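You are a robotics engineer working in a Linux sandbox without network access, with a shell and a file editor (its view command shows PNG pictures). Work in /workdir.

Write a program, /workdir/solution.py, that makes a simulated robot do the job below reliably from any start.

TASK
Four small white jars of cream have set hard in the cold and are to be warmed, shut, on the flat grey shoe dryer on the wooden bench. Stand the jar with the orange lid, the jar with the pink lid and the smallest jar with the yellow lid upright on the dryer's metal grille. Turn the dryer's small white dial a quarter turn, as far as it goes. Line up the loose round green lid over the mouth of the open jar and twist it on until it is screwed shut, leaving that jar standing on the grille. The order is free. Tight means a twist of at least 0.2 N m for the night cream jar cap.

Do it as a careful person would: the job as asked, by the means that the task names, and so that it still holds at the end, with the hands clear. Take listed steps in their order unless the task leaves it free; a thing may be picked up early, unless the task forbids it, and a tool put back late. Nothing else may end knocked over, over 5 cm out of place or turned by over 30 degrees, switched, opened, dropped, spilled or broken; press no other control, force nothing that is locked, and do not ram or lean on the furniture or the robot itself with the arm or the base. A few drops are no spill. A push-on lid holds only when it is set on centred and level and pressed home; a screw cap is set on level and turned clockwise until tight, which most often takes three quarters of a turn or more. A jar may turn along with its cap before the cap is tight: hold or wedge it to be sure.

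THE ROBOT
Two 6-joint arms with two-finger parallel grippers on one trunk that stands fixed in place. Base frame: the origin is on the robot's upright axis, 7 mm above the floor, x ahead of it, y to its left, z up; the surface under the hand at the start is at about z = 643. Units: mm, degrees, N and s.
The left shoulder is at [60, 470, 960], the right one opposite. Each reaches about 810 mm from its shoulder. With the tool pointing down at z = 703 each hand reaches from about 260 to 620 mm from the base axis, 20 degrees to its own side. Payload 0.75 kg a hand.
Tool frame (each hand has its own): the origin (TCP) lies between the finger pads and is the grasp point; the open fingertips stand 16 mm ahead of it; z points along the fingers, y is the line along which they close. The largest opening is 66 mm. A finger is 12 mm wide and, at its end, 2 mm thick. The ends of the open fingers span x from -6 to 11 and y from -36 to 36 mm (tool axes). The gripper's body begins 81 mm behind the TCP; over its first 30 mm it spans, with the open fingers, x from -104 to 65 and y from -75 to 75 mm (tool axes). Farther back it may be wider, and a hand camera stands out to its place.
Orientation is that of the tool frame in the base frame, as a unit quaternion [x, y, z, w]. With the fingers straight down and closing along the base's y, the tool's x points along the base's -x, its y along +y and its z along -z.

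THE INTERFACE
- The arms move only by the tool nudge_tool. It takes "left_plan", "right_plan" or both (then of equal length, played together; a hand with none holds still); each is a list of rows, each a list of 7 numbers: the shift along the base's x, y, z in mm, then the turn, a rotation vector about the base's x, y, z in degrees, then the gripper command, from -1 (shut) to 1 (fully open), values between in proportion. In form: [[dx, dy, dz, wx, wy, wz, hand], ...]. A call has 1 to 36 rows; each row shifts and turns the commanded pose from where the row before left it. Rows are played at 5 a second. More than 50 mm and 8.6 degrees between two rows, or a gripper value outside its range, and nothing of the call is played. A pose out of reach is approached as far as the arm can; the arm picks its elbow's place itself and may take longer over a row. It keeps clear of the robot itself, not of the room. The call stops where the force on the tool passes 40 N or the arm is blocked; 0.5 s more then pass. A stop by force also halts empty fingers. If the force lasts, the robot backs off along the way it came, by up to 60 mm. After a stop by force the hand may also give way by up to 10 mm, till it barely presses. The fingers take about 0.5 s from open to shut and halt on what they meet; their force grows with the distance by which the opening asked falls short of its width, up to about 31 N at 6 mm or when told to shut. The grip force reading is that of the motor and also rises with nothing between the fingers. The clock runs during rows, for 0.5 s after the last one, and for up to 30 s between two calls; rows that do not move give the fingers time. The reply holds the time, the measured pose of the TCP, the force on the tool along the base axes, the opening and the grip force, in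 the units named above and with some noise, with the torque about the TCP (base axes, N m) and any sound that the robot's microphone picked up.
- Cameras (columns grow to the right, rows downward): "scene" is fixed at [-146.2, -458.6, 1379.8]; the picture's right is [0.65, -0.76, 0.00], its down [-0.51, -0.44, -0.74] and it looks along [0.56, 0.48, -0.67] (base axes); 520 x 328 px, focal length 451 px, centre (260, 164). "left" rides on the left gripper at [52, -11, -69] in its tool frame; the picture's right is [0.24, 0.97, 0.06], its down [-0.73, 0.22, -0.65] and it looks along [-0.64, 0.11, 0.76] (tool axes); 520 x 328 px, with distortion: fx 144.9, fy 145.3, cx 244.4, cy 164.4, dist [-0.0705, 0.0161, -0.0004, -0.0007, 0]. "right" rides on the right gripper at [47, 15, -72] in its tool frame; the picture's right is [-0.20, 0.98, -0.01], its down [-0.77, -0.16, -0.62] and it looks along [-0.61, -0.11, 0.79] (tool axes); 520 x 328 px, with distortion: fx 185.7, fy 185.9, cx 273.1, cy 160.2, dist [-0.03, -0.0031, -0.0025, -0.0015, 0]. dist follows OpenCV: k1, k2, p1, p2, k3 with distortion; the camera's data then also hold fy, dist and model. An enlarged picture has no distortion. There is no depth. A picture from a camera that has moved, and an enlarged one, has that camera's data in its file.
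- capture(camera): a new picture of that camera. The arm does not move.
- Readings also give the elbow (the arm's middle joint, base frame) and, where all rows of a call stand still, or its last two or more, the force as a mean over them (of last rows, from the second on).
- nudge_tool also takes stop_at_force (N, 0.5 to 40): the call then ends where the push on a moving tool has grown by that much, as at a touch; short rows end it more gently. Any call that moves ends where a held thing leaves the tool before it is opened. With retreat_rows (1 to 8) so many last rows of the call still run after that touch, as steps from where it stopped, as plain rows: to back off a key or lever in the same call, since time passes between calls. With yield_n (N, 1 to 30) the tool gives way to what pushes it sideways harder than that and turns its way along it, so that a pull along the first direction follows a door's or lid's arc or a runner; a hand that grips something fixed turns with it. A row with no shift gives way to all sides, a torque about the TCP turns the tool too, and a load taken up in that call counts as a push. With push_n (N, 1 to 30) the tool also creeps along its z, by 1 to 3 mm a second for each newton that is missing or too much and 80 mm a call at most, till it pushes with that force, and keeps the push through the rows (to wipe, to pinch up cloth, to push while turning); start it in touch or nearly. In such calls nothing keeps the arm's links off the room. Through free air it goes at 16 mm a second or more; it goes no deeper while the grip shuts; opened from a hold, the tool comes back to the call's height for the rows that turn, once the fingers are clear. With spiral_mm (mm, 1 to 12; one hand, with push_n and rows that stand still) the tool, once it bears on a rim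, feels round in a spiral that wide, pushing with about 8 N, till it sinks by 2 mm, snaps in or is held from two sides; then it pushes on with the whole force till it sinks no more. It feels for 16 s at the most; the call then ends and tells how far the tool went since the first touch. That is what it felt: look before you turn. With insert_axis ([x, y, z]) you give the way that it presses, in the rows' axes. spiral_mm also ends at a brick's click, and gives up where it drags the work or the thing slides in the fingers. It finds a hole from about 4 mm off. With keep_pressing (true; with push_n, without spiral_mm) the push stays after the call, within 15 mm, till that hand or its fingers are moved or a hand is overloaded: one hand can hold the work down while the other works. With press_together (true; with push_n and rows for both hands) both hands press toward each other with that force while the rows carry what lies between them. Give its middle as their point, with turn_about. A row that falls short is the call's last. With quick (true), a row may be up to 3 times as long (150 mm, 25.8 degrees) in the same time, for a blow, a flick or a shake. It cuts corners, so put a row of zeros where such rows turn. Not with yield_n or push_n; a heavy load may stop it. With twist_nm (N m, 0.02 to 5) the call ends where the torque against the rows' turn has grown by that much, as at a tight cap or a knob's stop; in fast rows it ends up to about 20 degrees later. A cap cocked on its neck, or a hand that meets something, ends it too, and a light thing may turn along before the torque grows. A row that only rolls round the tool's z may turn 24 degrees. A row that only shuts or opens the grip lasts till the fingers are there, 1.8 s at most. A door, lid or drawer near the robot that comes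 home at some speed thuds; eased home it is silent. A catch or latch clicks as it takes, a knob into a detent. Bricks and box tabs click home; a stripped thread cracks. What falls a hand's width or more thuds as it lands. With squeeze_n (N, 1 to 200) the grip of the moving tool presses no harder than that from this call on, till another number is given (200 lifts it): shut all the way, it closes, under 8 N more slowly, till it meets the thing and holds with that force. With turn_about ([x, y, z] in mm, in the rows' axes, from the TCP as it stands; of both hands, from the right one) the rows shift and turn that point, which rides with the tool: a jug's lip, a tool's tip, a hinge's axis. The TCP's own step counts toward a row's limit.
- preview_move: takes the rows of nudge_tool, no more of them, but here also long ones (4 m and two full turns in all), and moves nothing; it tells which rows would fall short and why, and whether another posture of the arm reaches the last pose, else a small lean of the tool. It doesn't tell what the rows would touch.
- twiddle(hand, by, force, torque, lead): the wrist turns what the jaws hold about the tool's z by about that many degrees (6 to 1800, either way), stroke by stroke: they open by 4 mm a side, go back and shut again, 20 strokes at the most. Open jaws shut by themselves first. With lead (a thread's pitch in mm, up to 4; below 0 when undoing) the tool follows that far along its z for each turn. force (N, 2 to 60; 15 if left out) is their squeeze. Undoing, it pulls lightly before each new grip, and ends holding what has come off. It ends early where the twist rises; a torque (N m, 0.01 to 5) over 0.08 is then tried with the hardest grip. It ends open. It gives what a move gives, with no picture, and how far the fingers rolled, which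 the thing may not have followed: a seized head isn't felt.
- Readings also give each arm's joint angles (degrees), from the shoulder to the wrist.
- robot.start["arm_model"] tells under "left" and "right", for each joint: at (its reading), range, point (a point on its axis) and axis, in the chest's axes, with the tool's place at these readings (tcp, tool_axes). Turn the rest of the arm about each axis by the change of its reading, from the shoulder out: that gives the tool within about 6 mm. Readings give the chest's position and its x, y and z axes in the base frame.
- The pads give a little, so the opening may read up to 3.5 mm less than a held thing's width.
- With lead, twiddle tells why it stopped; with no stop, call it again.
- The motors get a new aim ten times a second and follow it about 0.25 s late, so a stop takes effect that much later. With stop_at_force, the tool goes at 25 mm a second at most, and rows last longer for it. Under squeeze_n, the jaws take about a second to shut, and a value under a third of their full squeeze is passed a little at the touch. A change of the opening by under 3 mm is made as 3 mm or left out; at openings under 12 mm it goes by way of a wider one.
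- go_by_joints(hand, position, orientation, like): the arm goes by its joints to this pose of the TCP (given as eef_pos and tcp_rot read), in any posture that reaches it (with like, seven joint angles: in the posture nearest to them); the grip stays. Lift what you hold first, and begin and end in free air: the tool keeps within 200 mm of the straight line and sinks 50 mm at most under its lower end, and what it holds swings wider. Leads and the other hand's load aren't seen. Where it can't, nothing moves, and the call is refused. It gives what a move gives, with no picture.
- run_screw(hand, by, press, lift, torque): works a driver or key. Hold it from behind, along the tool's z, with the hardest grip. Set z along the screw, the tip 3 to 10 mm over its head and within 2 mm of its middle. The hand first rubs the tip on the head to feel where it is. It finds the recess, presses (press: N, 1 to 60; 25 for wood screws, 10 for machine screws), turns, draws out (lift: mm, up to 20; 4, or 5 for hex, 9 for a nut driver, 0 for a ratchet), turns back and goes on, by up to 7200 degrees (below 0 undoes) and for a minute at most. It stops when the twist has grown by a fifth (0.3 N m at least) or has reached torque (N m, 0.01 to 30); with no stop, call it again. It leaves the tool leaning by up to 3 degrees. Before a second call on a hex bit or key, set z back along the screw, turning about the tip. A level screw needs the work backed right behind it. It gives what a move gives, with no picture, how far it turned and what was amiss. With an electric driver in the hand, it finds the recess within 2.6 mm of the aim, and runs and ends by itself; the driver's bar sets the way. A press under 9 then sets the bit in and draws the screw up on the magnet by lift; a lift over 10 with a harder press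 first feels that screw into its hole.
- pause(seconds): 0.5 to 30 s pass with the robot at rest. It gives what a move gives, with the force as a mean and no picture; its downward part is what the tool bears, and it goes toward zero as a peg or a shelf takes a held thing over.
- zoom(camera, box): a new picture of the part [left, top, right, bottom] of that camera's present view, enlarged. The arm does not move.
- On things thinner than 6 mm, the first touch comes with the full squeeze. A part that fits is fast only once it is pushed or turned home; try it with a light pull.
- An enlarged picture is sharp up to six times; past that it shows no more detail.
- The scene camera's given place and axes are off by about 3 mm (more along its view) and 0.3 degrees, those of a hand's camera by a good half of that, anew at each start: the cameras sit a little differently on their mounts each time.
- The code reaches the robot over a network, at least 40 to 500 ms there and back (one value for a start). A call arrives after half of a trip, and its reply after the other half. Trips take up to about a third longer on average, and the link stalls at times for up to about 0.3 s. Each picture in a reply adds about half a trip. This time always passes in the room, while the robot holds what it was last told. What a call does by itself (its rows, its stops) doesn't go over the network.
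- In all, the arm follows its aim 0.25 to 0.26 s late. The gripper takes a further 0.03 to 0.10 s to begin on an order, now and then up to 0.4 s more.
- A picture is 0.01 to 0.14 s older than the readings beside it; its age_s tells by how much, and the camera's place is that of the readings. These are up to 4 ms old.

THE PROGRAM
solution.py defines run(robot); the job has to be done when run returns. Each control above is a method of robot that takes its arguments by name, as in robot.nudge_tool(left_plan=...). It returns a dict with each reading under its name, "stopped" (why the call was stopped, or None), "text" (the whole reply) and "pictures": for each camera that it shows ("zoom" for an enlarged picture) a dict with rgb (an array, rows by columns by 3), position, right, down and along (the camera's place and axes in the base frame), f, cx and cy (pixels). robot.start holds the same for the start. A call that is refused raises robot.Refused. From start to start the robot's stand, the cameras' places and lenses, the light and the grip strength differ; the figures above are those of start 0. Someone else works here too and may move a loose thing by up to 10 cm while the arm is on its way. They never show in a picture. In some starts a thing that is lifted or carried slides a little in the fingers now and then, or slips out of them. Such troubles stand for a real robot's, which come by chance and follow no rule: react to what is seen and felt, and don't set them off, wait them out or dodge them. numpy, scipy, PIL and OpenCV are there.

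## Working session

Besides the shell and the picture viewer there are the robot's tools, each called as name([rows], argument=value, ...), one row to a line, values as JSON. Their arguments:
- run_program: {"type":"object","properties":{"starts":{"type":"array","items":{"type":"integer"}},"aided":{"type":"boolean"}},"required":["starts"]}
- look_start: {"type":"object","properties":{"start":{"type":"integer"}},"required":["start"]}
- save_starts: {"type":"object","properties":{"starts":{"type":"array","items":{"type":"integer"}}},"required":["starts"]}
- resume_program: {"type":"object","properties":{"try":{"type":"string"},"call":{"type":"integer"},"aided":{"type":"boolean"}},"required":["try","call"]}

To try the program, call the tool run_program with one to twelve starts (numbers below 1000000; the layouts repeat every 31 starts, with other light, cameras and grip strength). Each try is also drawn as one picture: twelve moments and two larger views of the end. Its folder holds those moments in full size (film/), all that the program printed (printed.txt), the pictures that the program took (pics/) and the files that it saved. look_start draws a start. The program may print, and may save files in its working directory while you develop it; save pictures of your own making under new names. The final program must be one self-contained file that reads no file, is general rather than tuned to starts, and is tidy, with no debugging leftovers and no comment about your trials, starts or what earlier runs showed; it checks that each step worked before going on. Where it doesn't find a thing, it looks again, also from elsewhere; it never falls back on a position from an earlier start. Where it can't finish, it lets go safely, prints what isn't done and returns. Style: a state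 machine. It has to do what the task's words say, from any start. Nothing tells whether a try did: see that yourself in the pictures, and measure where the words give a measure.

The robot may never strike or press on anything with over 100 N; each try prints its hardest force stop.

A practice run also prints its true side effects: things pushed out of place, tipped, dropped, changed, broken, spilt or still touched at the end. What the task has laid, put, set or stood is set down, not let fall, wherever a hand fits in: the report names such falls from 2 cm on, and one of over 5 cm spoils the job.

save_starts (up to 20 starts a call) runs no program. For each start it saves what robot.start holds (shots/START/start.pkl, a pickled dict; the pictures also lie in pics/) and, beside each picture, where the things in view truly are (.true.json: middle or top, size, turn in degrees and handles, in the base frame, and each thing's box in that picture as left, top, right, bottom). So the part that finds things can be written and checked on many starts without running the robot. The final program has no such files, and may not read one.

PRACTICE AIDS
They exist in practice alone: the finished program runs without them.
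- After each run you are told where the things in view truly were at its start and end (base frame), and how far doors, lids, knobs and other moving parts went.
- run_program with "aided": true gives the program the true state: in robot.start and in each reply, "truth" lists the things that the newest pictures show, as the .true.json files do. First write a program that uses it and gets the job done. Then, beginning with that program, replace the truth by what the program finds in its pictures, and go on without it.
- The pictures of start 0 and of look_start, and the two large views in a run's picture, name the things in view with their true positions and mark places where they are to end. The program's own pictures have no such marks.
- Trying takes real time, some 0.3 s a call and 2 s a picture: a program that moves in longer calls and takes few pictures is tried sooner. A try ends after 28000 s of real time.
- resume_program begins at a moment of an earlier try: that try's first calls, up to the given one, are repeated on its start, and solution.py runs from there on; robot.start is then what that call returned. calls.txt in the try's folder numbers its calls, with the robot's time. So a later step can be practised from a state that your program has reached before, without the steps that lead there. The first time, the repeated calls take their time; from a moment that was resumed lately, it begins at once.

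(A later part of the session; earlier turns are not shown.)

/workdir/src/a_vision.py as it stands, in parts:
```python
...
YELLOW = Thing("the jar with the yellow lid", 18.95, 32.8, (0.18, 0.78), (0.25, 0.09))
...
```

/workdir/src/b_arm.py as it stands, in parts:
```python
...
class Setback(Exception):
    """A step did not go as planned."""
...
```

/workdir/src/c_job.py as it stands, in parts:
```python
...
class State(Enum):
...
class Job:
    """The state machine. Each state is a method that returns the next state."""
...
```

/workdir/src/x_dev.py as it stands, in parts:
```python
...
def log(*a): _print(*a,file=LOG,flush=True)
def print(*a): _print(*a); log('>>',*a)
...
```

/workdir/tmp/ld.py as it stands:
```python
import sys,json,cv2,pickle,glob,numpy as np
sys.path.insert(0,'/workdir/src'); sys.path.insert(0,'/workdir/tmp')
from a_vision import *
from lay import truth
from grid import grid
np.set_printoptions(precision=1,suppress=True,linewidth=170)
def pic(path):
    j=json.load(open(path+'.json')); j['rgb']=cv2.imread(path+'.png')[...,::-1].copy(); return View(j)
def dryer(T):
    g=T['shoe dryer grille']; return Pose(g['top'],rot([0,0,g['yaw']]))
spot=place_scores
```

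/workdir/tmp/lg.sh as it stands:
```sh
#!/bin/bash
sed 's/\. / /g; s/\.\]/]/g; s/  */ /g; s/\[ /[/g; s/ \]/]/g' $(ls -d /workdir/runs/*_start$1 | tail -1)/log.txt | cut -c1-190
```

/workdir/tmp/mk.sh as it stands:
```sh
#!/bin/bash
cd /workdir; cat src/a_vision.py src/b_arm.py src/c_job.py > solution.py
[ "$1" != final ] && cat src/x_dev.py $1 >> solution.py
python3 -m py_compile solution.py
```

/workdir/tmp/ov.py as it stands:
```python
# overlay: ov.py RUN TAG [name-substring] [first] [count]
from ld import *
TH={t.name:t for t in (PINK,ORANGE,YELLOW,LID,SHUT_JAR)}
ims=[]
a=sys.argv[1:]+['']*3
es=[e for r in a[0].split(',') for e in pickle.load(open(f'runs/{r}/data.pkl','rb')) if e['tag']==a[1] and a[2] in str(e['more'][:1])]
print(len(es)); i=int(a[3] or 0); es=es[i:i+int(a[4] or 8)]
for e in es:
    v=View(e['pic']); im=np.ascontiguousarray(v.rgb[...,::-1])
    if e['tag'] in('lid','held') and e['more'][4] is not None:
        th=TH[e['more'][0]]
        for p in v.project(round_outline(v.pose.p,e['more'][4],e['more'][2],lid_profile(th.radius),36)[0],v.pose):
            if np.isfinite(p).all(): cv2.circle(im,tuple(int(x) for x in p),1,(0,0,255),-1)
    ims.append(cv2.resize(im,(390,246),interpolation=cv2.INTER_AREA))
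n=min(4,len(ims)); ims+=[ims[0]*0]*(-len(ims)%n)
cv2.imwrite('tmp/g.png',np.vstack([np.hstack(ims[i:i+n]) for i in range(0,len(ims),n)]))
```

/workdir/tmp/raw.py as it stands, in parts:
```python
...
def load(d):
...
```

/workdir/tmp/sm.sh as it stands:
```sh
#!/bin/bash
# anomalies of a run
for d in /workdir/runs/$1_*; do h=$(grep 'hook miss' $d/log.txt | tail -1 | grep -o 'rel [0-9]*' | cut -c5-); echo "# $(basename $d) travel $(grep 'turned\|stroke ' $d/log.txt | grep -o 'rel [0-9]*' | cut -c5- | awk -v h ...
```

run_program(starts=[179,184,186], aided=true)

```text
start 179: the program ran to its end; ended at 465 s after 331 calls; force stops 1, the hardest at 40 N; side effects: none; picture: runs/060_start179/film.png
truly, at the start (base frame, mm): chest rub jar middle [332.0, -359.0, 666.0], turned -162.0 degrees; shoe dryer grille top [448.0, -55.0, 690.0], turned -86.0 degrees; lip balm jar middle [468.0, -350.0, 655.0], turned 165.0 degrees; face cream jar middle [318.0, 130.0, 665.0], turned -177.0 degrees; shoe dryer dial middle [351.0, -247.0, 740.0], turned to 0.0 degrees (shut 0.0, open 90.0); night cream jar middle [347.0, 18.0, 718.0], turned -176.0 degrees; chest rub jar cap middle [332.0, -359.0, 689.0], turned -162.0 degrees; night cream jar cap middle [360.0, -151.0, 697.0], turned -176.0 degrees; face cream jar cap middle [318.0, 130.0, 687.0], turned -177.0 degrees; lip balm jar cap middle [468.0, -350.0, 667.0], turned 165.0 degrees; shoe polisher switch middle [390.0, -530.0, 730.0], slid to -0.0 (shut 0.0, open 12.0); shoe dryer middle [450.0, -90.0, 685.0], turned -86.0 degrees; shoe dryer plug middle [690.0, -318.0, 840.0], turned -86.0 degrees; shoe polisher middle [474.0, -625.0, 740.0], turned -86.0 degrees; shoe dryer cord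 middle [664.0, -304.0, 697.0]; rubber duck middle [588.0, 141.0, 678.0], turned -176.0 degrees
truly, at the end (base frame, mm): chest rub jar middle [427.0, -116.0, 716.0], turned 179.0 degrees; shoe dryer grille top [448.0, -55.0, 690.0], turned -86.0 degrees; lip balm jar middle [351.0, -162.0, 705.0], turned -145.0 degrees; face cream jar middle [455.0, 46.0, 715.0], turned -131.0 degrees; shoe dryer dial middle [351.0, -247.0, 740.0], turned to 90.0 degrees (shut 0.0, open 90.0); night cream jar middle [335.0, 7.0, 718.0], turned 40.0 degrees; shoe polisher switch middle [390.0, -530.0, 730.0], slid to -0.0 (shut 0.0, open 12.0); lip balm jar cap middle [351.0, -162.0, 717.0], turned -145.0 degrees; chest rub jar cap middle [427.0, -116.0, 739.0], turned 179.0 degrees; night cream jar cap middle [335.0, 7.0, 742.0], turned -107.0 degrees; shoe polisher middle [474.0, -625.0, 740.0], turned -86.0 degrees; face cream jar cap middle [455.0, 46.0, 737.0], turned -131.0 degrees; shoe dryer middle [450.0, -90.0, 685.0], turned -86.0 degrees
truly, parts that move: shoe dryer dial turns from 0 (shut) to 90 (open) degrees: 0 at the start, 0 to 90 on the way, 90 at the end; shoe polisher switch slides from 0 (shut) to 12 (open) mm: -0 at the start, -0 to -0 on the way, -0 at the end
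a stroke ends early: stopped in row 5 (right hand): the force on the tool passed its limit at 40 N (the readings are from after the stop); the commanded pose is now the measured one
the lid takes a twist of 0.32 N m
the dial stands at 90 degrees

start 184: the program ran to its end; ended at 325 s after 259 calls; force stops 0; side effects: none; picture: runs/060_start184/film.png
truly, at the start (base frame, mm): chest rub jar middle [351.0, -446.0, 667.0], turned 161.0 degrees; shoe dryer grille top [466.0, -143.0, 692.0], turned -90.0 degrees; lip balm jar middle [459.0, -430.0, 656.0], turned -161.0 degrees; face cream jar middle [363.0, 46.0, 666.0], turned 166.0 degrees; shoe dryer dial middle [357.0, -329.0, 741.0], turned to 0.0 degrees (shut 0.0, open 90.0); night cream jar middle [370.0, -64.0, 719.0], turned -180.0 degrees; face cream jar cap middle [363.0, 46.0, 688.0], turned 166.0 degrees; chest rub jar cap middle [351.0, -446.0, 690.0], turned 161.0 degrees; shoe dryer middle [466.0, -178.0, 687.0], turned -90.0 degrees; night cream jar cap middle [371.0, -234.0, 698.0], turned -180.0 degrees; rubber duck middle [618.0, 43.0, 679.0], turned -180.0 degrees; lip balm jar cap middle [459.0, -430.0, 668.0], turned -161.0 degrees; shoe polisher switch middle [378.0, -614.0, 732.0], slid to -0.0 (shut 0.0, open 12.0); shoe dryer plug middle [691.0, -421.0, 842.0], turned -90.0 degrees; shoe polisher middle [455.0, -713.0, 742.0], turned -90.0 degrees; shoe dryer cord middle [666.0, -406.0, 698.0]
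truly, at the end (base frame, mm): chest rub jar middle [442.0, -202.0, 717.0], turned -169.0 degrees; shoe dryer grille top [466.0, -143.0, 692.0], turned -90.0 degrees; lip balm jar middle [542.0, -223.0, 706.0], turned 161.0 degrees; face cream jar middle [480.0, -45.0, 716.0], turned -163.0 degrees; shoe dryer dial middle [357.0, -329.0, 741.0], turned to 90.0 degrees (shut 0.0, open 90.0); night cream jar middle [367.0, -54.0, 719.0], turned 59.0 degrees; polisher brush middle [456.0, -787.0, 777.0], turned to 0.0 degrees (shut 0.0, open 360.0); shoe polisher middle [455.0, -713.0, 742.0], turned -90.0 degrees; shoe polisher switch middle [378.0, -614.0, 732.0], slid to -0.0 (shut 0.0, open 12.0); shoe polisher plug middle [694.0, -811.0, 842.0], turned -90.0 degrees; shoe dryer plug middle [691.0, -421.0, 842.0], turned -90.0 degrees; shoe polisher cord middle [642.0, -761.0, 683.0]; shoe dryer cord middle [666.0, -406.0, 698.0]
truly, parts that move: shoe dryer dial turns from 0 (shut) to 90 (open) degrees: 0 at the start, 0 to 90 on the way, 90 at the end; shoe polisher switch slides from 0 (shut) to 12 (open) mm: -0 at the start, -0 to -0 on the way, -0 at the end; water heater thermostat turns from 0 (shut) to 270 (open) degrees: 180 at the start, 180 to 180 on the way, 180 at the end; polisher brush turns from 0 (shut) to 360 (open) degrees: 0 at the start, 0 to 0 on the way, 0 at the end
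the lid takes a twist of 0.32 N m
the dial stands at 90 degrees

start 186: the program ran to its end; ended at 430 s after 348 calls; force stops 0; side effects: none; picture: runs/060_start186/film.png
truly, at the start (base frame, mm): chest rub jar middle [382.0, -360.0, 668.0], turned -165.0 degrees; shoe dryer grille top [492.0, -51.0, 693.0], turned -85.0 degrees; lip balm jar middle [501.0, -360.0, 657.0], turned -158.0 degrees; face cream jar middle [363.0, 136.0, 667.0], turned -175.0 degrees; shoe dryer dial middle [398.0, -245.0, 742.0], turned to 0.0 degrees (shut 0.0, open 90.0); night cream jar middle [390.0, 20.0, 720.0], turned -175.0 degrees; face cream jar cap middle [363.0, 136.0, 689.0], turned -175.0 degrees; night cream jar cap middle [405.0, -149.0, 699.0], turned -175.0 degrees; shoe polisher switch middle [441.0, -527.0, 733.0], slid to -0.0 (shut 0.0, open 12.0); shoe dryer middle [495.0, -86.0, 688.0], turned -85.0 degrees; chest rub jar cap middle [382.0, -360.0, 691.0], turned -165.0 degrees; lip balm jar cap middle [501.0, -360.0, 669.0], turned -158.0 degrees; shoe polisher middle [526.0, -620.0, 743.0], turned -85.0 degrees; rubber duck middle [629.0, 146.0, 680.0], turned -175.0 degrees; shoe dryer plug middle [738.0, -311.0, 843.0], turned -85.0 degrees; polisher brush middle [532.0, -695.0, 778.0], turned to 0.0 degrees (shut 0.0, open 360.0)
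truly, at the end (base frame, mm): chest rub jar middle [453.0, -114.0, 718.0], turned -131.0 degrees; shoe dryer grille top [492.0, -51.0, 693.0], turned -85.0 degrees; lip balm jar middle [387.0, -58.0, 707.0], turned -70.0 degrees; face cream jar middle [498.0, 49.0, 717.0], turned -101.0 degrees; shoe dryer dial middle [398.0, -245.0, 742.0], turned to 90.0 degrees (shut 0.0, open 90.0); night cream jar middle [403.0, 24.0, 720.0], turned 58.0 degrees; polisher brush middle [532.0, -695.0, 778.0], turned to 0.0 degrees (shut 0.0, open 360.0); shoe polisher middle [526.0, -620.0, 743.0], turned -85.0 degrees; shoe polisher switch middle [441.0, -527.0, 733.0], slid to -0.0 (shut 0.0, open 12.0); shoe polisher plug middle [771.0, -700.0, 843.0], turned -85.0 degrees; shoe polisher cord middle [715.0, -654.0, 684.0]; night cream jar cap middle [403.0, 24.0, 745.0], turned -99.0 degrees
truly, parts that move: shoe dryer dial turns from 0 (shut) to 90 (open) degrees: 0 at the start, 0 to 90 on the way, 90 at the end; shoe polisher switch slides from 0 (shut) to 12 (open) mm: -0 at the start, -0 to -0 on the way, -0 at the end; polisher brush turns from 0 (shut) to 360 (open) degrees: 0 at the start, 0 to 0 on the way, 0 at the end
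the lid takes a twist of 0.31 N m
the dial stands at 90 degrees
```

```bash
cd /workdir; bash tmp/sm.sh 060; for s in 179 184 186; do head -2 runs/060_start$s/log.txt | tail -1; done; bash tmp/lg.sh 179 | sed -n '/SET_LID/,/CHECK_JAR/p' | grep -v correct | head -50; python3 - <<'E'
from PIL import Image
import glob
W=Image.new('RGB',(1040,328))
for i,s in enumerate((184,186)):
    W.paste(Image.open(sorted(glob.glob(f'runs/060_start{s}/pics/*_zoom.png'))[0]),(520*i,0))
W.save('tmp/g.png')
E
```

```text
# 060_start179 travel 223 246 255 258  insp 0.91 0.93 0.91 0.97 
 STOP call 134 stopped in row 5 (right hand): the force on the tool passed its limit at 40 N (the readings are from after the stop
# 060_start184 travel 205 258 261  insp 0.89 0.89 0.98 0.87 
# 060_start186 travel 210 259 259  insp 0.99 0.79 0.88 0.85 
 MOVED night cream jar [ -23. -101. 64.] to [ -21. -100. 28.] tilt 0 call 67
  noted orange[ 294. -138.]e1 yellow[297.  -3.]e2 pink[-192. -117.]e1 green[ 90. -96.]e1 open[-78. -93.]e3
  noted orange[ 306. -120.]e5 yellow[-207.  168.]e524 pink[-186. -102.]e3 green[ 90. -99.]e4 open[-81. -96.]e1
  noted orange[-162.   54.]e498 yellow[-183.  -57.]e493 pink[-195. -114.]e3 green[ 90. -99.]e3 open[-81. -96.]e1
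== SET_LID call 85 t 101.9 cpu 6
 plan right [-8 -38 89] lean 0 q [50 52 61 1 69 -105] gap 64.0
 measure open [-58.6 -106.8 54.4] err [-0.1 -0.7 -0.6]
 load [3.6 0.3 5.6] [0.1 -0 -57] w 55.0 z 81.1 err [1.1 -0.7 -1.2]
 hook miss [-0.6 -0.7 -3.2] F [-9 -16 4] jar [-60 -105] cap [-59 -106 62] t22 rel 246
 hook miss [-0.7 -0.2 -0.4] F [-8 -16 4] jar [-62 -104] cap [-61 -105 61] t15 rel 247
 hook miss [-0.7 0.4 0.1] F [-11 -18 5] jar [-63 -104] cap [-64 -104 58] t8 rel 248
 hook miss [0.3 1.6 1.4] F [-13 -20 6] jar [-64 -103] cap [-66 -102 56] t3 rel 248
 hook miss [0.8 0.9 1.8] F [-12 -19 6] jar [-65 -102] cap [-65 -102 55] t0 rel 249
 load [3.8 0.1 6] [0.1 -0 -57] w 55.0 z 60.2 err [0.8 0.1 -1.1]
== SCREW call 107 t 129.2 cpu 8
 turned jar [-70 -102] cap [-70 -103 53] t0 rel 112
== TIGHTEN call 118 t 151.0 cpu 8
 plan right [-64 -102 76] lean 0 q [59 54 59 1 68 -47] gap 60.0
 measure greenJ [-69.8 -103.2 58.1] err [0.5 -0.9 -1.1]
 measure greenJ [-70.2 -103.5 58] err [0.1 -1.2 -1.3]
 STOP call 134 stopped in row 5 (right hand): the force on the tool passed its limit at 40 N (the readings are from after the stop); the commanded pose is now the me
>> a stroke ends early: stopped in row 5 (right hand): the force on the tool passed its limit at 40 N (the readings are from after the stop); the commanded pose is now the measured one
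 stroke 0.00 jar [-67 -105] cap [-67 -105 52] t0 rel 135
== TIGHTEN call 138 t 185.1 cpu 8
 plan left [-70 -104 74] lean 0 q [58 51 66 2 62 43] gap 58.0
 measure greenJ [-67.7 -104.9 58.5] err [-0.2 -0.4 0.3]
 measure greenJ [-68.2 -104.3 58.2] err [-0.8 0.2 -0]
 stroke 0.21 0.29 0.30 0.30 0.31 0.21 jar [-69 -107] cap [-69 -107 52] t0 rel 144
== TIGHTEN call 174 t 240.2 cpu 9
 plan left [-68 -104 74] lean 0 q [58 51 66 3 62 43] gap 58.0
 measure greenJ [-68.7 -107.9 58.5] err [-0 -0.4 0.3]
 measure greenJ [-69.4 -107.4 58.1] err [-0.7 0 -0.1]
 stroke 0.27 0.36 0.37 0.33 0.30 0.35 jar [-70 -108] cap [-70 -108 52] t0 rel 147
== TIGHTEN call 200 t 281.3 cpu 9
 plan left [-69 -107 74] lean 0 q [59 51 67 3 62 43] gap 58.0
 measure greenJ [-70 -109.4 58.3] err [-0.2 -1 0]
 measure greenJ [-70.2 -108.9 57.9] err [-0.4 -0.5 -0.3]
>> the lid takes a twist of 0.32 N m
== CHECK_JAR call 209 t 290.4 cpu 10
```

View /workdir/tmp/g.png

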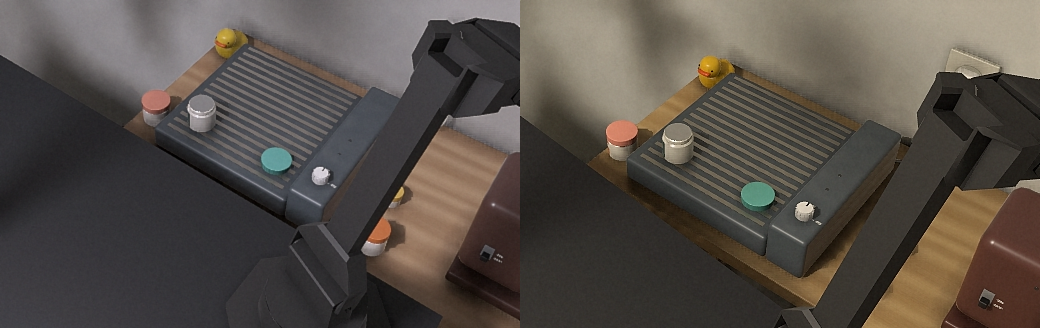

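```bash
cd /workdir; cat > tmp/f1.py <<'E'

_sl=Job.set_lid; _N=[0]
def _set(self):
    r=_sl(self); _N[0]+=1
    if _N[0]==1: log('  FORCED retry'); return State.SET_LID
    return r
Job.set_lid=_set
_st=Job.stand; _M=[0]
def _stand(self,spots):
    if self.load.thing is YELLOW and _M[0]<4:
        _M[0]+=1; raise Setback('FORCED')
    return _st(self,spots)
Job.stand=_stand
E
bash tmp/mk.sh tmp/f1.py
```

```text
(no output)
```

run_program(starts=[188,189], aided=true)

```text
start 188: the program ran to its end; ended at 533 s after 365 calls; force stops 1, the hardest at 42 N; side effects: none; picture: runs/061_start188/film.png
truly, at the start (base frame, mm): chest rub jar middle [361.0, -437.0, 668.0], turned -160.0 degrees; shoe dryer grille top [480.0, -119.0, 692.0], turned -89.0 degrees; lip balm jar middle [481.0, -418.0, 657.0], turned -178.0 degrees; face cream jar middle [358.0, 75.0, 667.0], turned -175.0 degrees; shoe dryer dial middle [374.0, -307.0, 741.0], turned to 0.0 degrees (shut 0.0, open 90.0); night cream jar middle [384.0, -41.0, 719.0], turned -179.0 degrees; face cream jar cap middle [358.0, 75.0, 689.0], turned -175.0 degrees; chest rub jar cap middle [361.0, -437.0, 691.0], turned -160.0 degrees; night cream jar cap middle [387.0, -211.0, 698.0], turned -179.0 degrees; shoe polisher switch middle [399.0, -591.0, 732.0], slid to -0.0 (shut 0.0, open 12.0); lip balm jar cap middle [481.0, -418.0, 669.0], turned -178.0 degrees; shoe dryer middle [481.0, -154.0, 687.0], turned -89.0 degrees; rubber duck middle [619.0, 78.0, 680.0], turned 157.0 degrees; shoe polisher middle [478.0, -690.0, 742.0], turned -89.0 degrees; shoe dryer plug middle [709.0, -394.0, 842.0], turned -89.0 degrees
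truly, at the end (base frame, mm): chest rub jar middle [458.0, -178.0, 718.0], turned -132.0 degrees; shoe dryer grille top [480.0, -120.0, 692.0], turned -89.0 degrees; lip balm jar middle [377.0, -220.0, 707.0], turned -113.0 degrees; face cream jar middle [473.0, -23.0, 717.0], turned -132.0 degrees; shoe dryer dial middle [374.0, -307.0, 741.0], turned to 90.0 degrees (shut 0.0, open 90.0); night cream jar middle [375.0, -53.0, 719.0], turned 39.0 degrees; lip balm jar cap middle [377.0, -220.0, 719.0], turned -113.0 degrees; chest rub jar cap middle [458.0, -178.0, 741.0], turned -132.0 degrees; shoe polisher switch middle [399.0, -591.0, 732.0], slid to -0.0 (shut 0.0, open 12.0); night cream jar cap middle [375.0, -53.0, 744.0], turned -136.0 degrees; shoe dryer middle [481.0, -155.0, 687.0], turned -89.0 degrees; shoe polisher middle [478.0, -690.0, 742.0], turned -89.0 degrees
truly, parts that move: shoe dryer dial turns from 0 (shut) to 90 (open) degrees: 0 at the start, 0 to 90 on the way, 90 at the end; shoe polisher switch slides from 0 (shut) to 12 (open) mm: -0 at the start, -0 to -0 on the way, -0 at the end
SET_LID: the jar has come along with the lid
a stroke ends early: stopped in row 2 (right hand): the force on the tool passed its limit at 42 N (the readings are from after the stop); the commanded pose is now the measured one
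the lid takes a twist of 0.28 N m
STAND_JAR: FORCED
RECOVER: FORCED
RECOVER: FORCED
RECOVER: FORCED
the dial stands at 90 degrees

start 189: the program ran to its end; ended at 476 s after 379 calls; force stops 1, the hardest at 40 N; side effects: none; picture: runs/061_start189/film.png
truly, at the start (base frame, mm): chest rub jar middle [319.0, -387.0, 672.0], turned 173.0 degrees; shoe dryer grille top [424.0, -86.0, 697.0], turned -86.0 degrees; lip balm jar middle [422.0, -393.0, 661.0], turned 167.0 degrees; face cream jar middle [295.0, 100.0, 671.0], turned 170.0 degrees; shoe dryer dial middle [325.0, -278.0, 746.0], turned to 0.0 degrees (shut 0.0, open 90.0); night cream jar middle [324.0, -12.0, 724.0], turned -176.0 degrees; chest rub jar cap middle [319.0, -387.0, 695.0], turned 173.0 degrees; face cream jar cap middle [295.0, 100.0, 693.0], turned 170.0 degrees; shoe polisher switch middle [361.0, -561.0, 737.0], slid to -0.0 (shut 0.0, open 12.0); lip balm jar cap middle [422.0, -393.0, 673.0], turned 167.0 degrees; night cream jar cap middle [334.0, -182.0, 703.0], turned -176.0 degrees; shoe dryer middle [426.0, -121.0, 692.0], turned -86.0 degrees; shoe polisher middle [444.0, -656.0, 747.0], turned -86.0 degrees; shoe dryer plug middle [663.0, -352.0, 847.0], turned -86.0 degrees; rubber duck middle [545.0, 109.0, 684.0], turned -136.0 degrees; shoe dryer cord middle [638.0, -338.0, 703.0]
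truly, at the end (base frame, mm): chest rub jar middle [425.0, -144.0, 722.0], turned 87.0 degrees; shoe dryer grille top [424.0, -86.0, 697.0], turned -86.0 degrees; lip balm jar middle [322.0, -152.0, 711.0], turned -154.0 degrees; face cream jar middle [412.0, 13.0, 721.0], turned 175.0 degrees; shoe dryer dial middle [325.0, -278.0, 746.0], turned to 90.0 degrees (shut 0.0, open 90.0); night cream jar middle [325.0, -15.0, 724.0], turned -32.0 degrees; lip balm jar cap middle [322.0, -152.0, 723.0], turned -154.0 degrees; chest rub jar cap middle [425.0, -144.0, 745.0], turned 87.0 degrees; night cream jar cap middle [325.0, -15.0, 749.0], turned 171.0 degrees; shoe dryer middle [426.0, -121.0, 692.0], turned -86.0 degrees; face cream jar cap middle [412.0, 13.0, 743.0], turned 175.0 degrees; shoe polisher switch middle [361.0, -561.0, 737.0], slid to -0.0 (shut 0.0, open 12.0)
truly, parts that move: shoe dryer dial turns from 0 (shut) to 90 (open) degrees: 0 at the start, 0 to 90 on the way, 90 at the end; shoe polisher switch slides from 0 (shut) to 12 (open) mm: -0 at the start, -0 to -0 on the way, -0 at the end; polisher brush turns from 0 (shut) to 360 (open) degrees: -0 at the start, -0 to -0 on the way, -0 at the end
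SET_LID: the jar has come along with the lid
a stroke ends early: stopped in row 5 (right hand): the force on the tool passed its limit at 40 N (the readings are from after the stop); the commanded pose is now the measured one
the lid takes a twist of 0.29 N m
STAND_JAR: FORCED
RECOVER: FORCED
RECOVER: FORCED
RECOVER: FORCED
the dial stands at 89 degrees
```

```bash
cd /workdir; bash tmp/sm.sh 061 130 12; bash tmp/lg.sh 188 | sed -n '/FORCED retry/,/CHECK_JAR/p' | grep -v correct | head -50;  bash tmp/lg.sh 185 | sed -n '/SET_LID/,/CHECK_JAR/p' | grep -v correct | head -50
```

```text
# 061_start188 travel 68 136 205 256 263  insp 0.95 0.82 0.65 0.93 
 weak spot 0.28
 measure open FAILED true at [-24.4 -24.6 75. ] 
>> SET_LID: the jar has come along with the lid
 STOP call 204 stopped in row 2 (right hand): the force on the tool passed its limit at 42 N (the readings are from after the stop
>> STAND_JAR: FORCED
>> RECOVER: FORCED
>> RECOVER: FORCED
>> RECOVER: FORCED
 MOVED lip balm jar cap [297. -7. -9.] to [297. -6. -22.] tilt 0 call 263
# 061_start189 travel 69 139 209 244 259 262  insp 0.93 0.90 0.85 0.94 
 weak spot 0.26
 measure open FAILED true at [-32.7 -22.8 77. ] 
>> SET_LID: the jar has come along with the lid
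 STOP call 167 stopped in row 5 (right hand): the force on the tool passed its limit at 40 N (the readings are from after the stop
>> STAND_JAR: FORCED
>> RECOVER: FORCED
>> RECOVER: FORCED
>> RECOVER: FORCED
 FORCED retry
== SET_LID call 46 t 56.7 cpu 4
 plan right [-29 -31 88] lean 1 q [45 51 63 -2 66 -98] gap 63.0
 weak spot 0.28
 noted orange[315 -126]e1 yellow[300 -6]e2 pink[-195 -117]e1
 noted orange[315 -126]e1 yellow[300 -6]e2 pink[-195 -117]e1
 measure open FAILED true at [-24.4 -24.6 75] 
>> SET_LID: the jar has come along with the lid
== RECOVER call 55 t 64.5 cpu 6
 load [5.2 -0.1 5.4] [-0.4 -0.4 -57] w 54.7 z 80.9 err [-0.4 0 -0.3]
 plan right [-85 -93 74] lean 1 q [54 52 64 -3 63 1] gap 7.0
 load [4.9 -0 5.3] [-0.4 -0.4 -57] w 54.7 z 80.7 err [-0.3 -0.8 -0.6]
 measure greenJ [-81.8 -95 60.6] err [-1.1 -0.4 -0.6]
== FREE_LID call 72 t 90.9 cpu 7
 plan right [-19 -145 76] lean 0 q [54 38 93 -3 50 1] gap 60.0
 measure greenJ [-80.9 -95.2 61.3] err [-0.2 -0.6 0] axis [-0.6 0.3 57] jar [-81 -95] cap [-81 -95 55] t0 rel 272
== BRING_NEAR call 76 t 94.1 cpu 7
== TIGHTEN call 76 t 94.1 cpu 7
 plan right [-81 -95 77] lean 0 q [54 51 66 -3 63 -39] gap 61.0
 measure greenJ [-81.3 -94.7 60.8] err [-0.7 -0.1 -0.5]
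 measure greenJ [-81.1 -94.3 60.9] err [-0.4 0.3 -0.4]
 stroke 0.08 0.08 0.13 0.14 -0.01 0.07 jar [-80 -96] cap [-80 -96 54] t0 rel 340
== TIGHTEN call 103 t 139.4 cpu 8
 plan right [-81 -94 77] lean 0 q [54 51 65 -3 64 -39] gap 61.0
 measure greenJ [-80 -96.4 59.5] err [-0.3 -0.7 -0.7]
 measure greenJ [-79.1 -95.6 60] err [0.6 -0 -0.2]
 stroke 0.06 0.02 0.08 0.08 0.01 0.09 jar [-74 -100] cap [-74 -100 53] t0 rel 48
== TIGHTEN call 128 t 181.4 cpu 8
 plan right [-79 -96 76] lean 0 q [54 51 66 -3 63 -39] gap 60.0
 measure greenJ [-74.2 -100.5 58.8] err [-0.4 -0.8 -0.5]
 measure greenJ [-73.6 -100.1 59.2] err [0.1 -0.4 -0.1]
 stroke 0.14 0.13 0.07 0.12 0.12 0.15 jar [-72 -101] cap [-72 -101 52] t0 rel 117
== TIGHTEN call 155 t 224.6 cpu 9
 plan right [-74 -100 75] lean 0 q [54 49 69 -3 62 -39] gap 59.0
 measure greenJ [-71.8 -100.8 57.9] err [0 -0.1 -0.3]
 measure greenJ [-71.1 -100.4 58.2] err [0.7 0.4 -0]
 stroke 0.18 0.10 0.10 0.33 0.40 0.34 jar [-69 -102] cap [-69 -102 52] t0 rel 168
== TIGHTEN call 184 t 270.5 cpu 9
 plan right [-71 -100 74] lean 0 q [54 49 70 -3 61 -39] gap 58.0
 measure greenJ [-69.4 -102.2 57.5] err [-0.7 -0.4 -0.7]
 measure greenJ [-68.8 -101.7 57.8] err [0 0.1 -0.5]
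 STOP call 204 stopped in row 2 (right hand): the force on the tool passed its limit at 42 N (the readings are from after the stop); the commanded pose is now the me
>> a stroke ends early: stopped in row 2 (right hand): the force on the tool passed its limit at 42 N (the readings are from after the stop); the commanded pose is now the measured one
 stroke 0.31 0.34 0.34 0.27 jar [-68 -104] cap [-68 -104 52] t0 rel 175
== TIGHTEN call 208 t 305.8 cpu 10
 plan right [-69 -102 74] lean 0 q [54 49 71 -3 61 -39] gap 58.0
 measure greenJ [-68.4 -104.8 57.6] err [-0.6 -1 -0.6]
 measure greenJ [-67.8 -104.3 57.5] err [-0 -0.5 -0.7]
>> the lid takes a twist of 0.28 N m
== CHECK_JAR call 215 t 313.3 cpu 10
== SET_LID call 61 t 67.9 cpu 5
 plan right [10 -37 90] lean 0 q [42 51 63 2 65 -97] gap 65.0
 measure open [-43.6 -102.7 54.5] err [-0.6 -0.7 0.5]
 load [-1.1 -3.2 10.4] [-0.4 -6.5 -56.6] w 55.4 z 77.2 err [-4.3 -1.7 -4.1]
 hook miss [-0.5 1.2 0.2] F [-10 -13 5] jar [-45 -100] cap [-40 -102 67] t28 rel 252
 hook miss [-0.9 1.9 -0.3] F [-12 -12 4] jar [-46 -100] cap [-43 -100 63] t22 rel 253
 hook miss [0.2 -0.2 -1.7] F [-13 -14 4] jar [-45 -97] cap [-43 -97 59] t15 rel 255
 hook miss [1.2 0.4 -0.4] F [-13 -15 4] jar [-45 -97] cap [-44 -96 58] t10 rel 256
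 hook miss [0.1 -0.1 -0] F [-14 -16 3] jar [-45 -97] cap [-43 -97 57] t6 rel 256
 load [2.8 -0.1 7.2] [1.6 0.6 -57] w 55.2 z 61.2 err [0.1 -0.3 -1]
== SCREW call 86 t 96.8 cpu 6
 turned jar [-42 -99] cap [-42 -99 53] t1 rel 108
== TIGHTEN call 97 t 116.9 cpu 6
 plan right [-43 -98 77] lean 0 q [50 51 65 2 62 -38] gap 61.0
 measure greenJ [-42.1 -99.5 58.6] err [-0.1 -0.5 -0.7]
 measure greenJ [-42.3 -99.5 58.5] err [-0.3 -0.5 -0.7]
 stroke 0.03 0.12 0.08 0.15 0.11 0.16 jar [-40 -100] cap [-40 -100 52] t0 rel 177
== TIGHTEN call 123 t 162.9 cpu 7
 plan right [-42 -99 75] lean 0 q [50 51 65 2 62 -38] gap 59.0
 measure greenJ [-40.4 -101 57.9] err [-0.4 -1 -0.4]
 measure greenJ [-40.6 -100.8 57.5] err [-0.6 -0.8 -0.7]
 stroke 0.14 0.27 0.32 0.26 0.37 0.33 jar [-37 -101] cap [-37 -101 52] t0 rel 199
== TIGHTEN call 151 t 205.1 cpu 8
 plan right [-41 -101 74] lean 0 q [50 51 66 2 61 -38] gap 58.0
 measure greenJ [-37 -101.4 57.8] err [-0 -0.4 -0.5]
 measure greenJ [-37 -101.5 57.4] err [-0 -0.5 -0.8]
>> the lid takes a twist of 0.25 N m
== CHECK_JAR call 161 t 215.2 cpu 8
```

```bash
cd /workdir; python3 - <<'E'
import glob,re,numpy as np
n=0
for f in sorted(glob.glob('runs/0[56]*_start*/log.txt')):
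    st=''
    for l in open(f):
        if l.startswith('=='): st=l.split()[1]
        if l.startswith('  load') and 'err [' in l:
            n+=1
            e=np.array(re.findall(r'-?[\d.]+',l.split('err')[1]),float)
            if np.abs(e).max()>2.8 and np.abs(e).max()<15: print(f[5:18],st,' '.join(l.split()))
print(n)
E
python3 tmp/ov.py 059_start185 held "the green lid" 0 3
```

```text
050_start142/ SET_LID load [ 1.9 -1.6 -0.4] [ -3.9 -3.7 -56.7] w 54.6 z 60.7 err [-3.1 -2.4 -1.6]
050_start146/ SET_LID load [ 0.5 -1.3 9.1] [ -0.2 -3.2 -56.9] w 54.8 z 119.2 err [-4.8 0.4 -1.1]
052_start111/ SET_LID load [ 0.7 -1.5 8.1] [ -4.1 -2. -56.8] w 54.7 z 81.6 err [-2.1 -3.1 -2.6]
052_start140/ TAKE_JAR load [ 2.8 0.1 -18.2] [ -0. 0. -57.] w 45.2 z 20.3 err [ 0.4 -0.5 -3. ]
052_start154/ TAKE_JAR load [ 3.4 -0. -18. ] [ -0. -0.1 -57. ] w 45.4 z 24.2 err [-1.8 -4. -0.1]
052_start154/ TAKE_JAR load [ 4.1 -0.2 -10. ] [ -0.3 0.1 -57. ] w 34.9 z -1.4 err [-0.5 -3.1 -1.7]
052_start159/ TAKE_JAR load [ 3.8 -0. -9.9] [ -0.3 0.3 -57. ] w 34.4 z -1.8 err [-0.4 -1.8 -3. ]
052_start160/ TAKE_JAR load [ -0.4 0. -18.3] [-15.8 0. -54.8] w 46.5 z 17.9 err [ 0.5 -4.6 0.6]
052_start160/ TAKE_JAR load [ 2.7 -2.1 6. ] [ 9.2 -19.6 -52.7] w 38.1 z -3.6 err [ 0.8 -3.5 0.2]
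052_start164/ TAKE_JAR load [ 4.9 0.1 -17.6] [ -0.4 0.1 -57. ] w 46.2 z 20.8 err [ 3.4 3.2 -0.5]
052_start165/ BRING_NEAR load [ 1. 0. -18.2] [-15.7 -0.1 -54.8] w 50.7 z 60.8 err [ 0.6 -3.7 0.8]
052_start203/ TAKE_JAR load [ 3.5 -0.1 -19.1] [ -0.1 -0. -57. ] w 46.5 z 22.3 err [1.4 3. 0.1]
053_start171/ TAKE_JAR load [ 2.2 0.1 -17.2] [ -0. -0. -57.] w 45.2 z 23.6 err [ 1.1 -5.5 0.3]
053_start173/ SET_LID load [-0.5 -1.9 7. ] [ -3.4 -3.5 -56.8] w 54.7 z 78.2 err [-2.4 -2.5 -3. ]
053_start173/ TAKE_JAR load [ 2. -0. -17.6] [ -8.2 -0.2 -56.4] w 55.1 z 11.9 err [ 0.8 0.3 -3.3]
053_start175/ TAKE_JAR load [ 3.2 -0.7 -18.3] [ 0. -0.1 -57. ] w 46.4 z 22.5 err [ 0.4 2.9 -0.8]
053_start175/ TAKE_JAR load [ 3.2 -0.1 -10.4] [ 0. 0.1 -57. ] w 34.9 z -0.2 err [-0.2 5.2 0.6]
059_start177/ TAKE_JAR load [ 4.1 -0.2 -17.7] [ -0.2 0.1 -57. ] w 45.0 z 20.2 err [ 2.8 -1.2 -4. ]
059_start177/ TAKE_JAR load [ 2.8 0. -9.7] [ -0.3 -0.1 -57. ] w 35.2 z -1.5 err [ 1.7 -2.9 -0.8]
059_start180/ TAKE_JAR load [ 3.5 -0.4 -7.4] [ -0.1 -0.2 -57. ] w 46.6 z 14.6 err [3.8 3.7 0.3]
059_start182/ TAKE_JAR load [ 3.3 0.3 -10. ] [ 0. 0.2 -57. ] w 35.3 z 0.2 err [ 3.4 -3.7 -1.1]
059_start185/ SET_LID load [-1.1 -3.2 10.4] [ -0.4 -6.5 -56.6] w 55.4 z 77.2 err [-4.3 -1.7 -4.1]
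059_start185/ TAKE_JAR load [ 2.6 0.2 -18.6] [ 0.1 0.1 -57. ] w 45.2 z 25.8 err [ 0.1 -4.1 0.6]
059_start185/ TAKE_JAR load [ 4.6 -0.2 -10.2] [ -0. -0.2 -57. ] w 34.8 z -0.5 err [-0.5 -4.1 -0.8]
060_start179/ TAKE_JAR load [ 5.5 -0.3 -15.6] [ -0.3 -0.3 -57. ] w 46.4 z 21.2 err [ 0.3 -1.5 -3. ]
060_start184/ TAKE_JAR load [ -3.3 -0.3 -15.8] [-30.3 0.2 -48.3] w 53.7 z 17.3 err [-0.7 6.3 1. ]
060_start186/ TAKE_JAR load [ 4.5 -0.4 -18.2] [ -0.1 -0.2 -57. ] w 46.2 z 24.7 err [ 0.2 -3.6 -0.6]
061_start188/ TAKE_JAR load [ 3.3 0.1 -11.2] [ -0.1 -0.2 -57. ] w 34.6 z 2.1 err [-0.3 -2.9 1.8]
061_start189/ TAKE_JAR load [ 4.4 -0.2 -10.3] [ 0.1 0. -57. ] w 34.6 z 1.7 err [0.8 3. 0.5]
553
5
```

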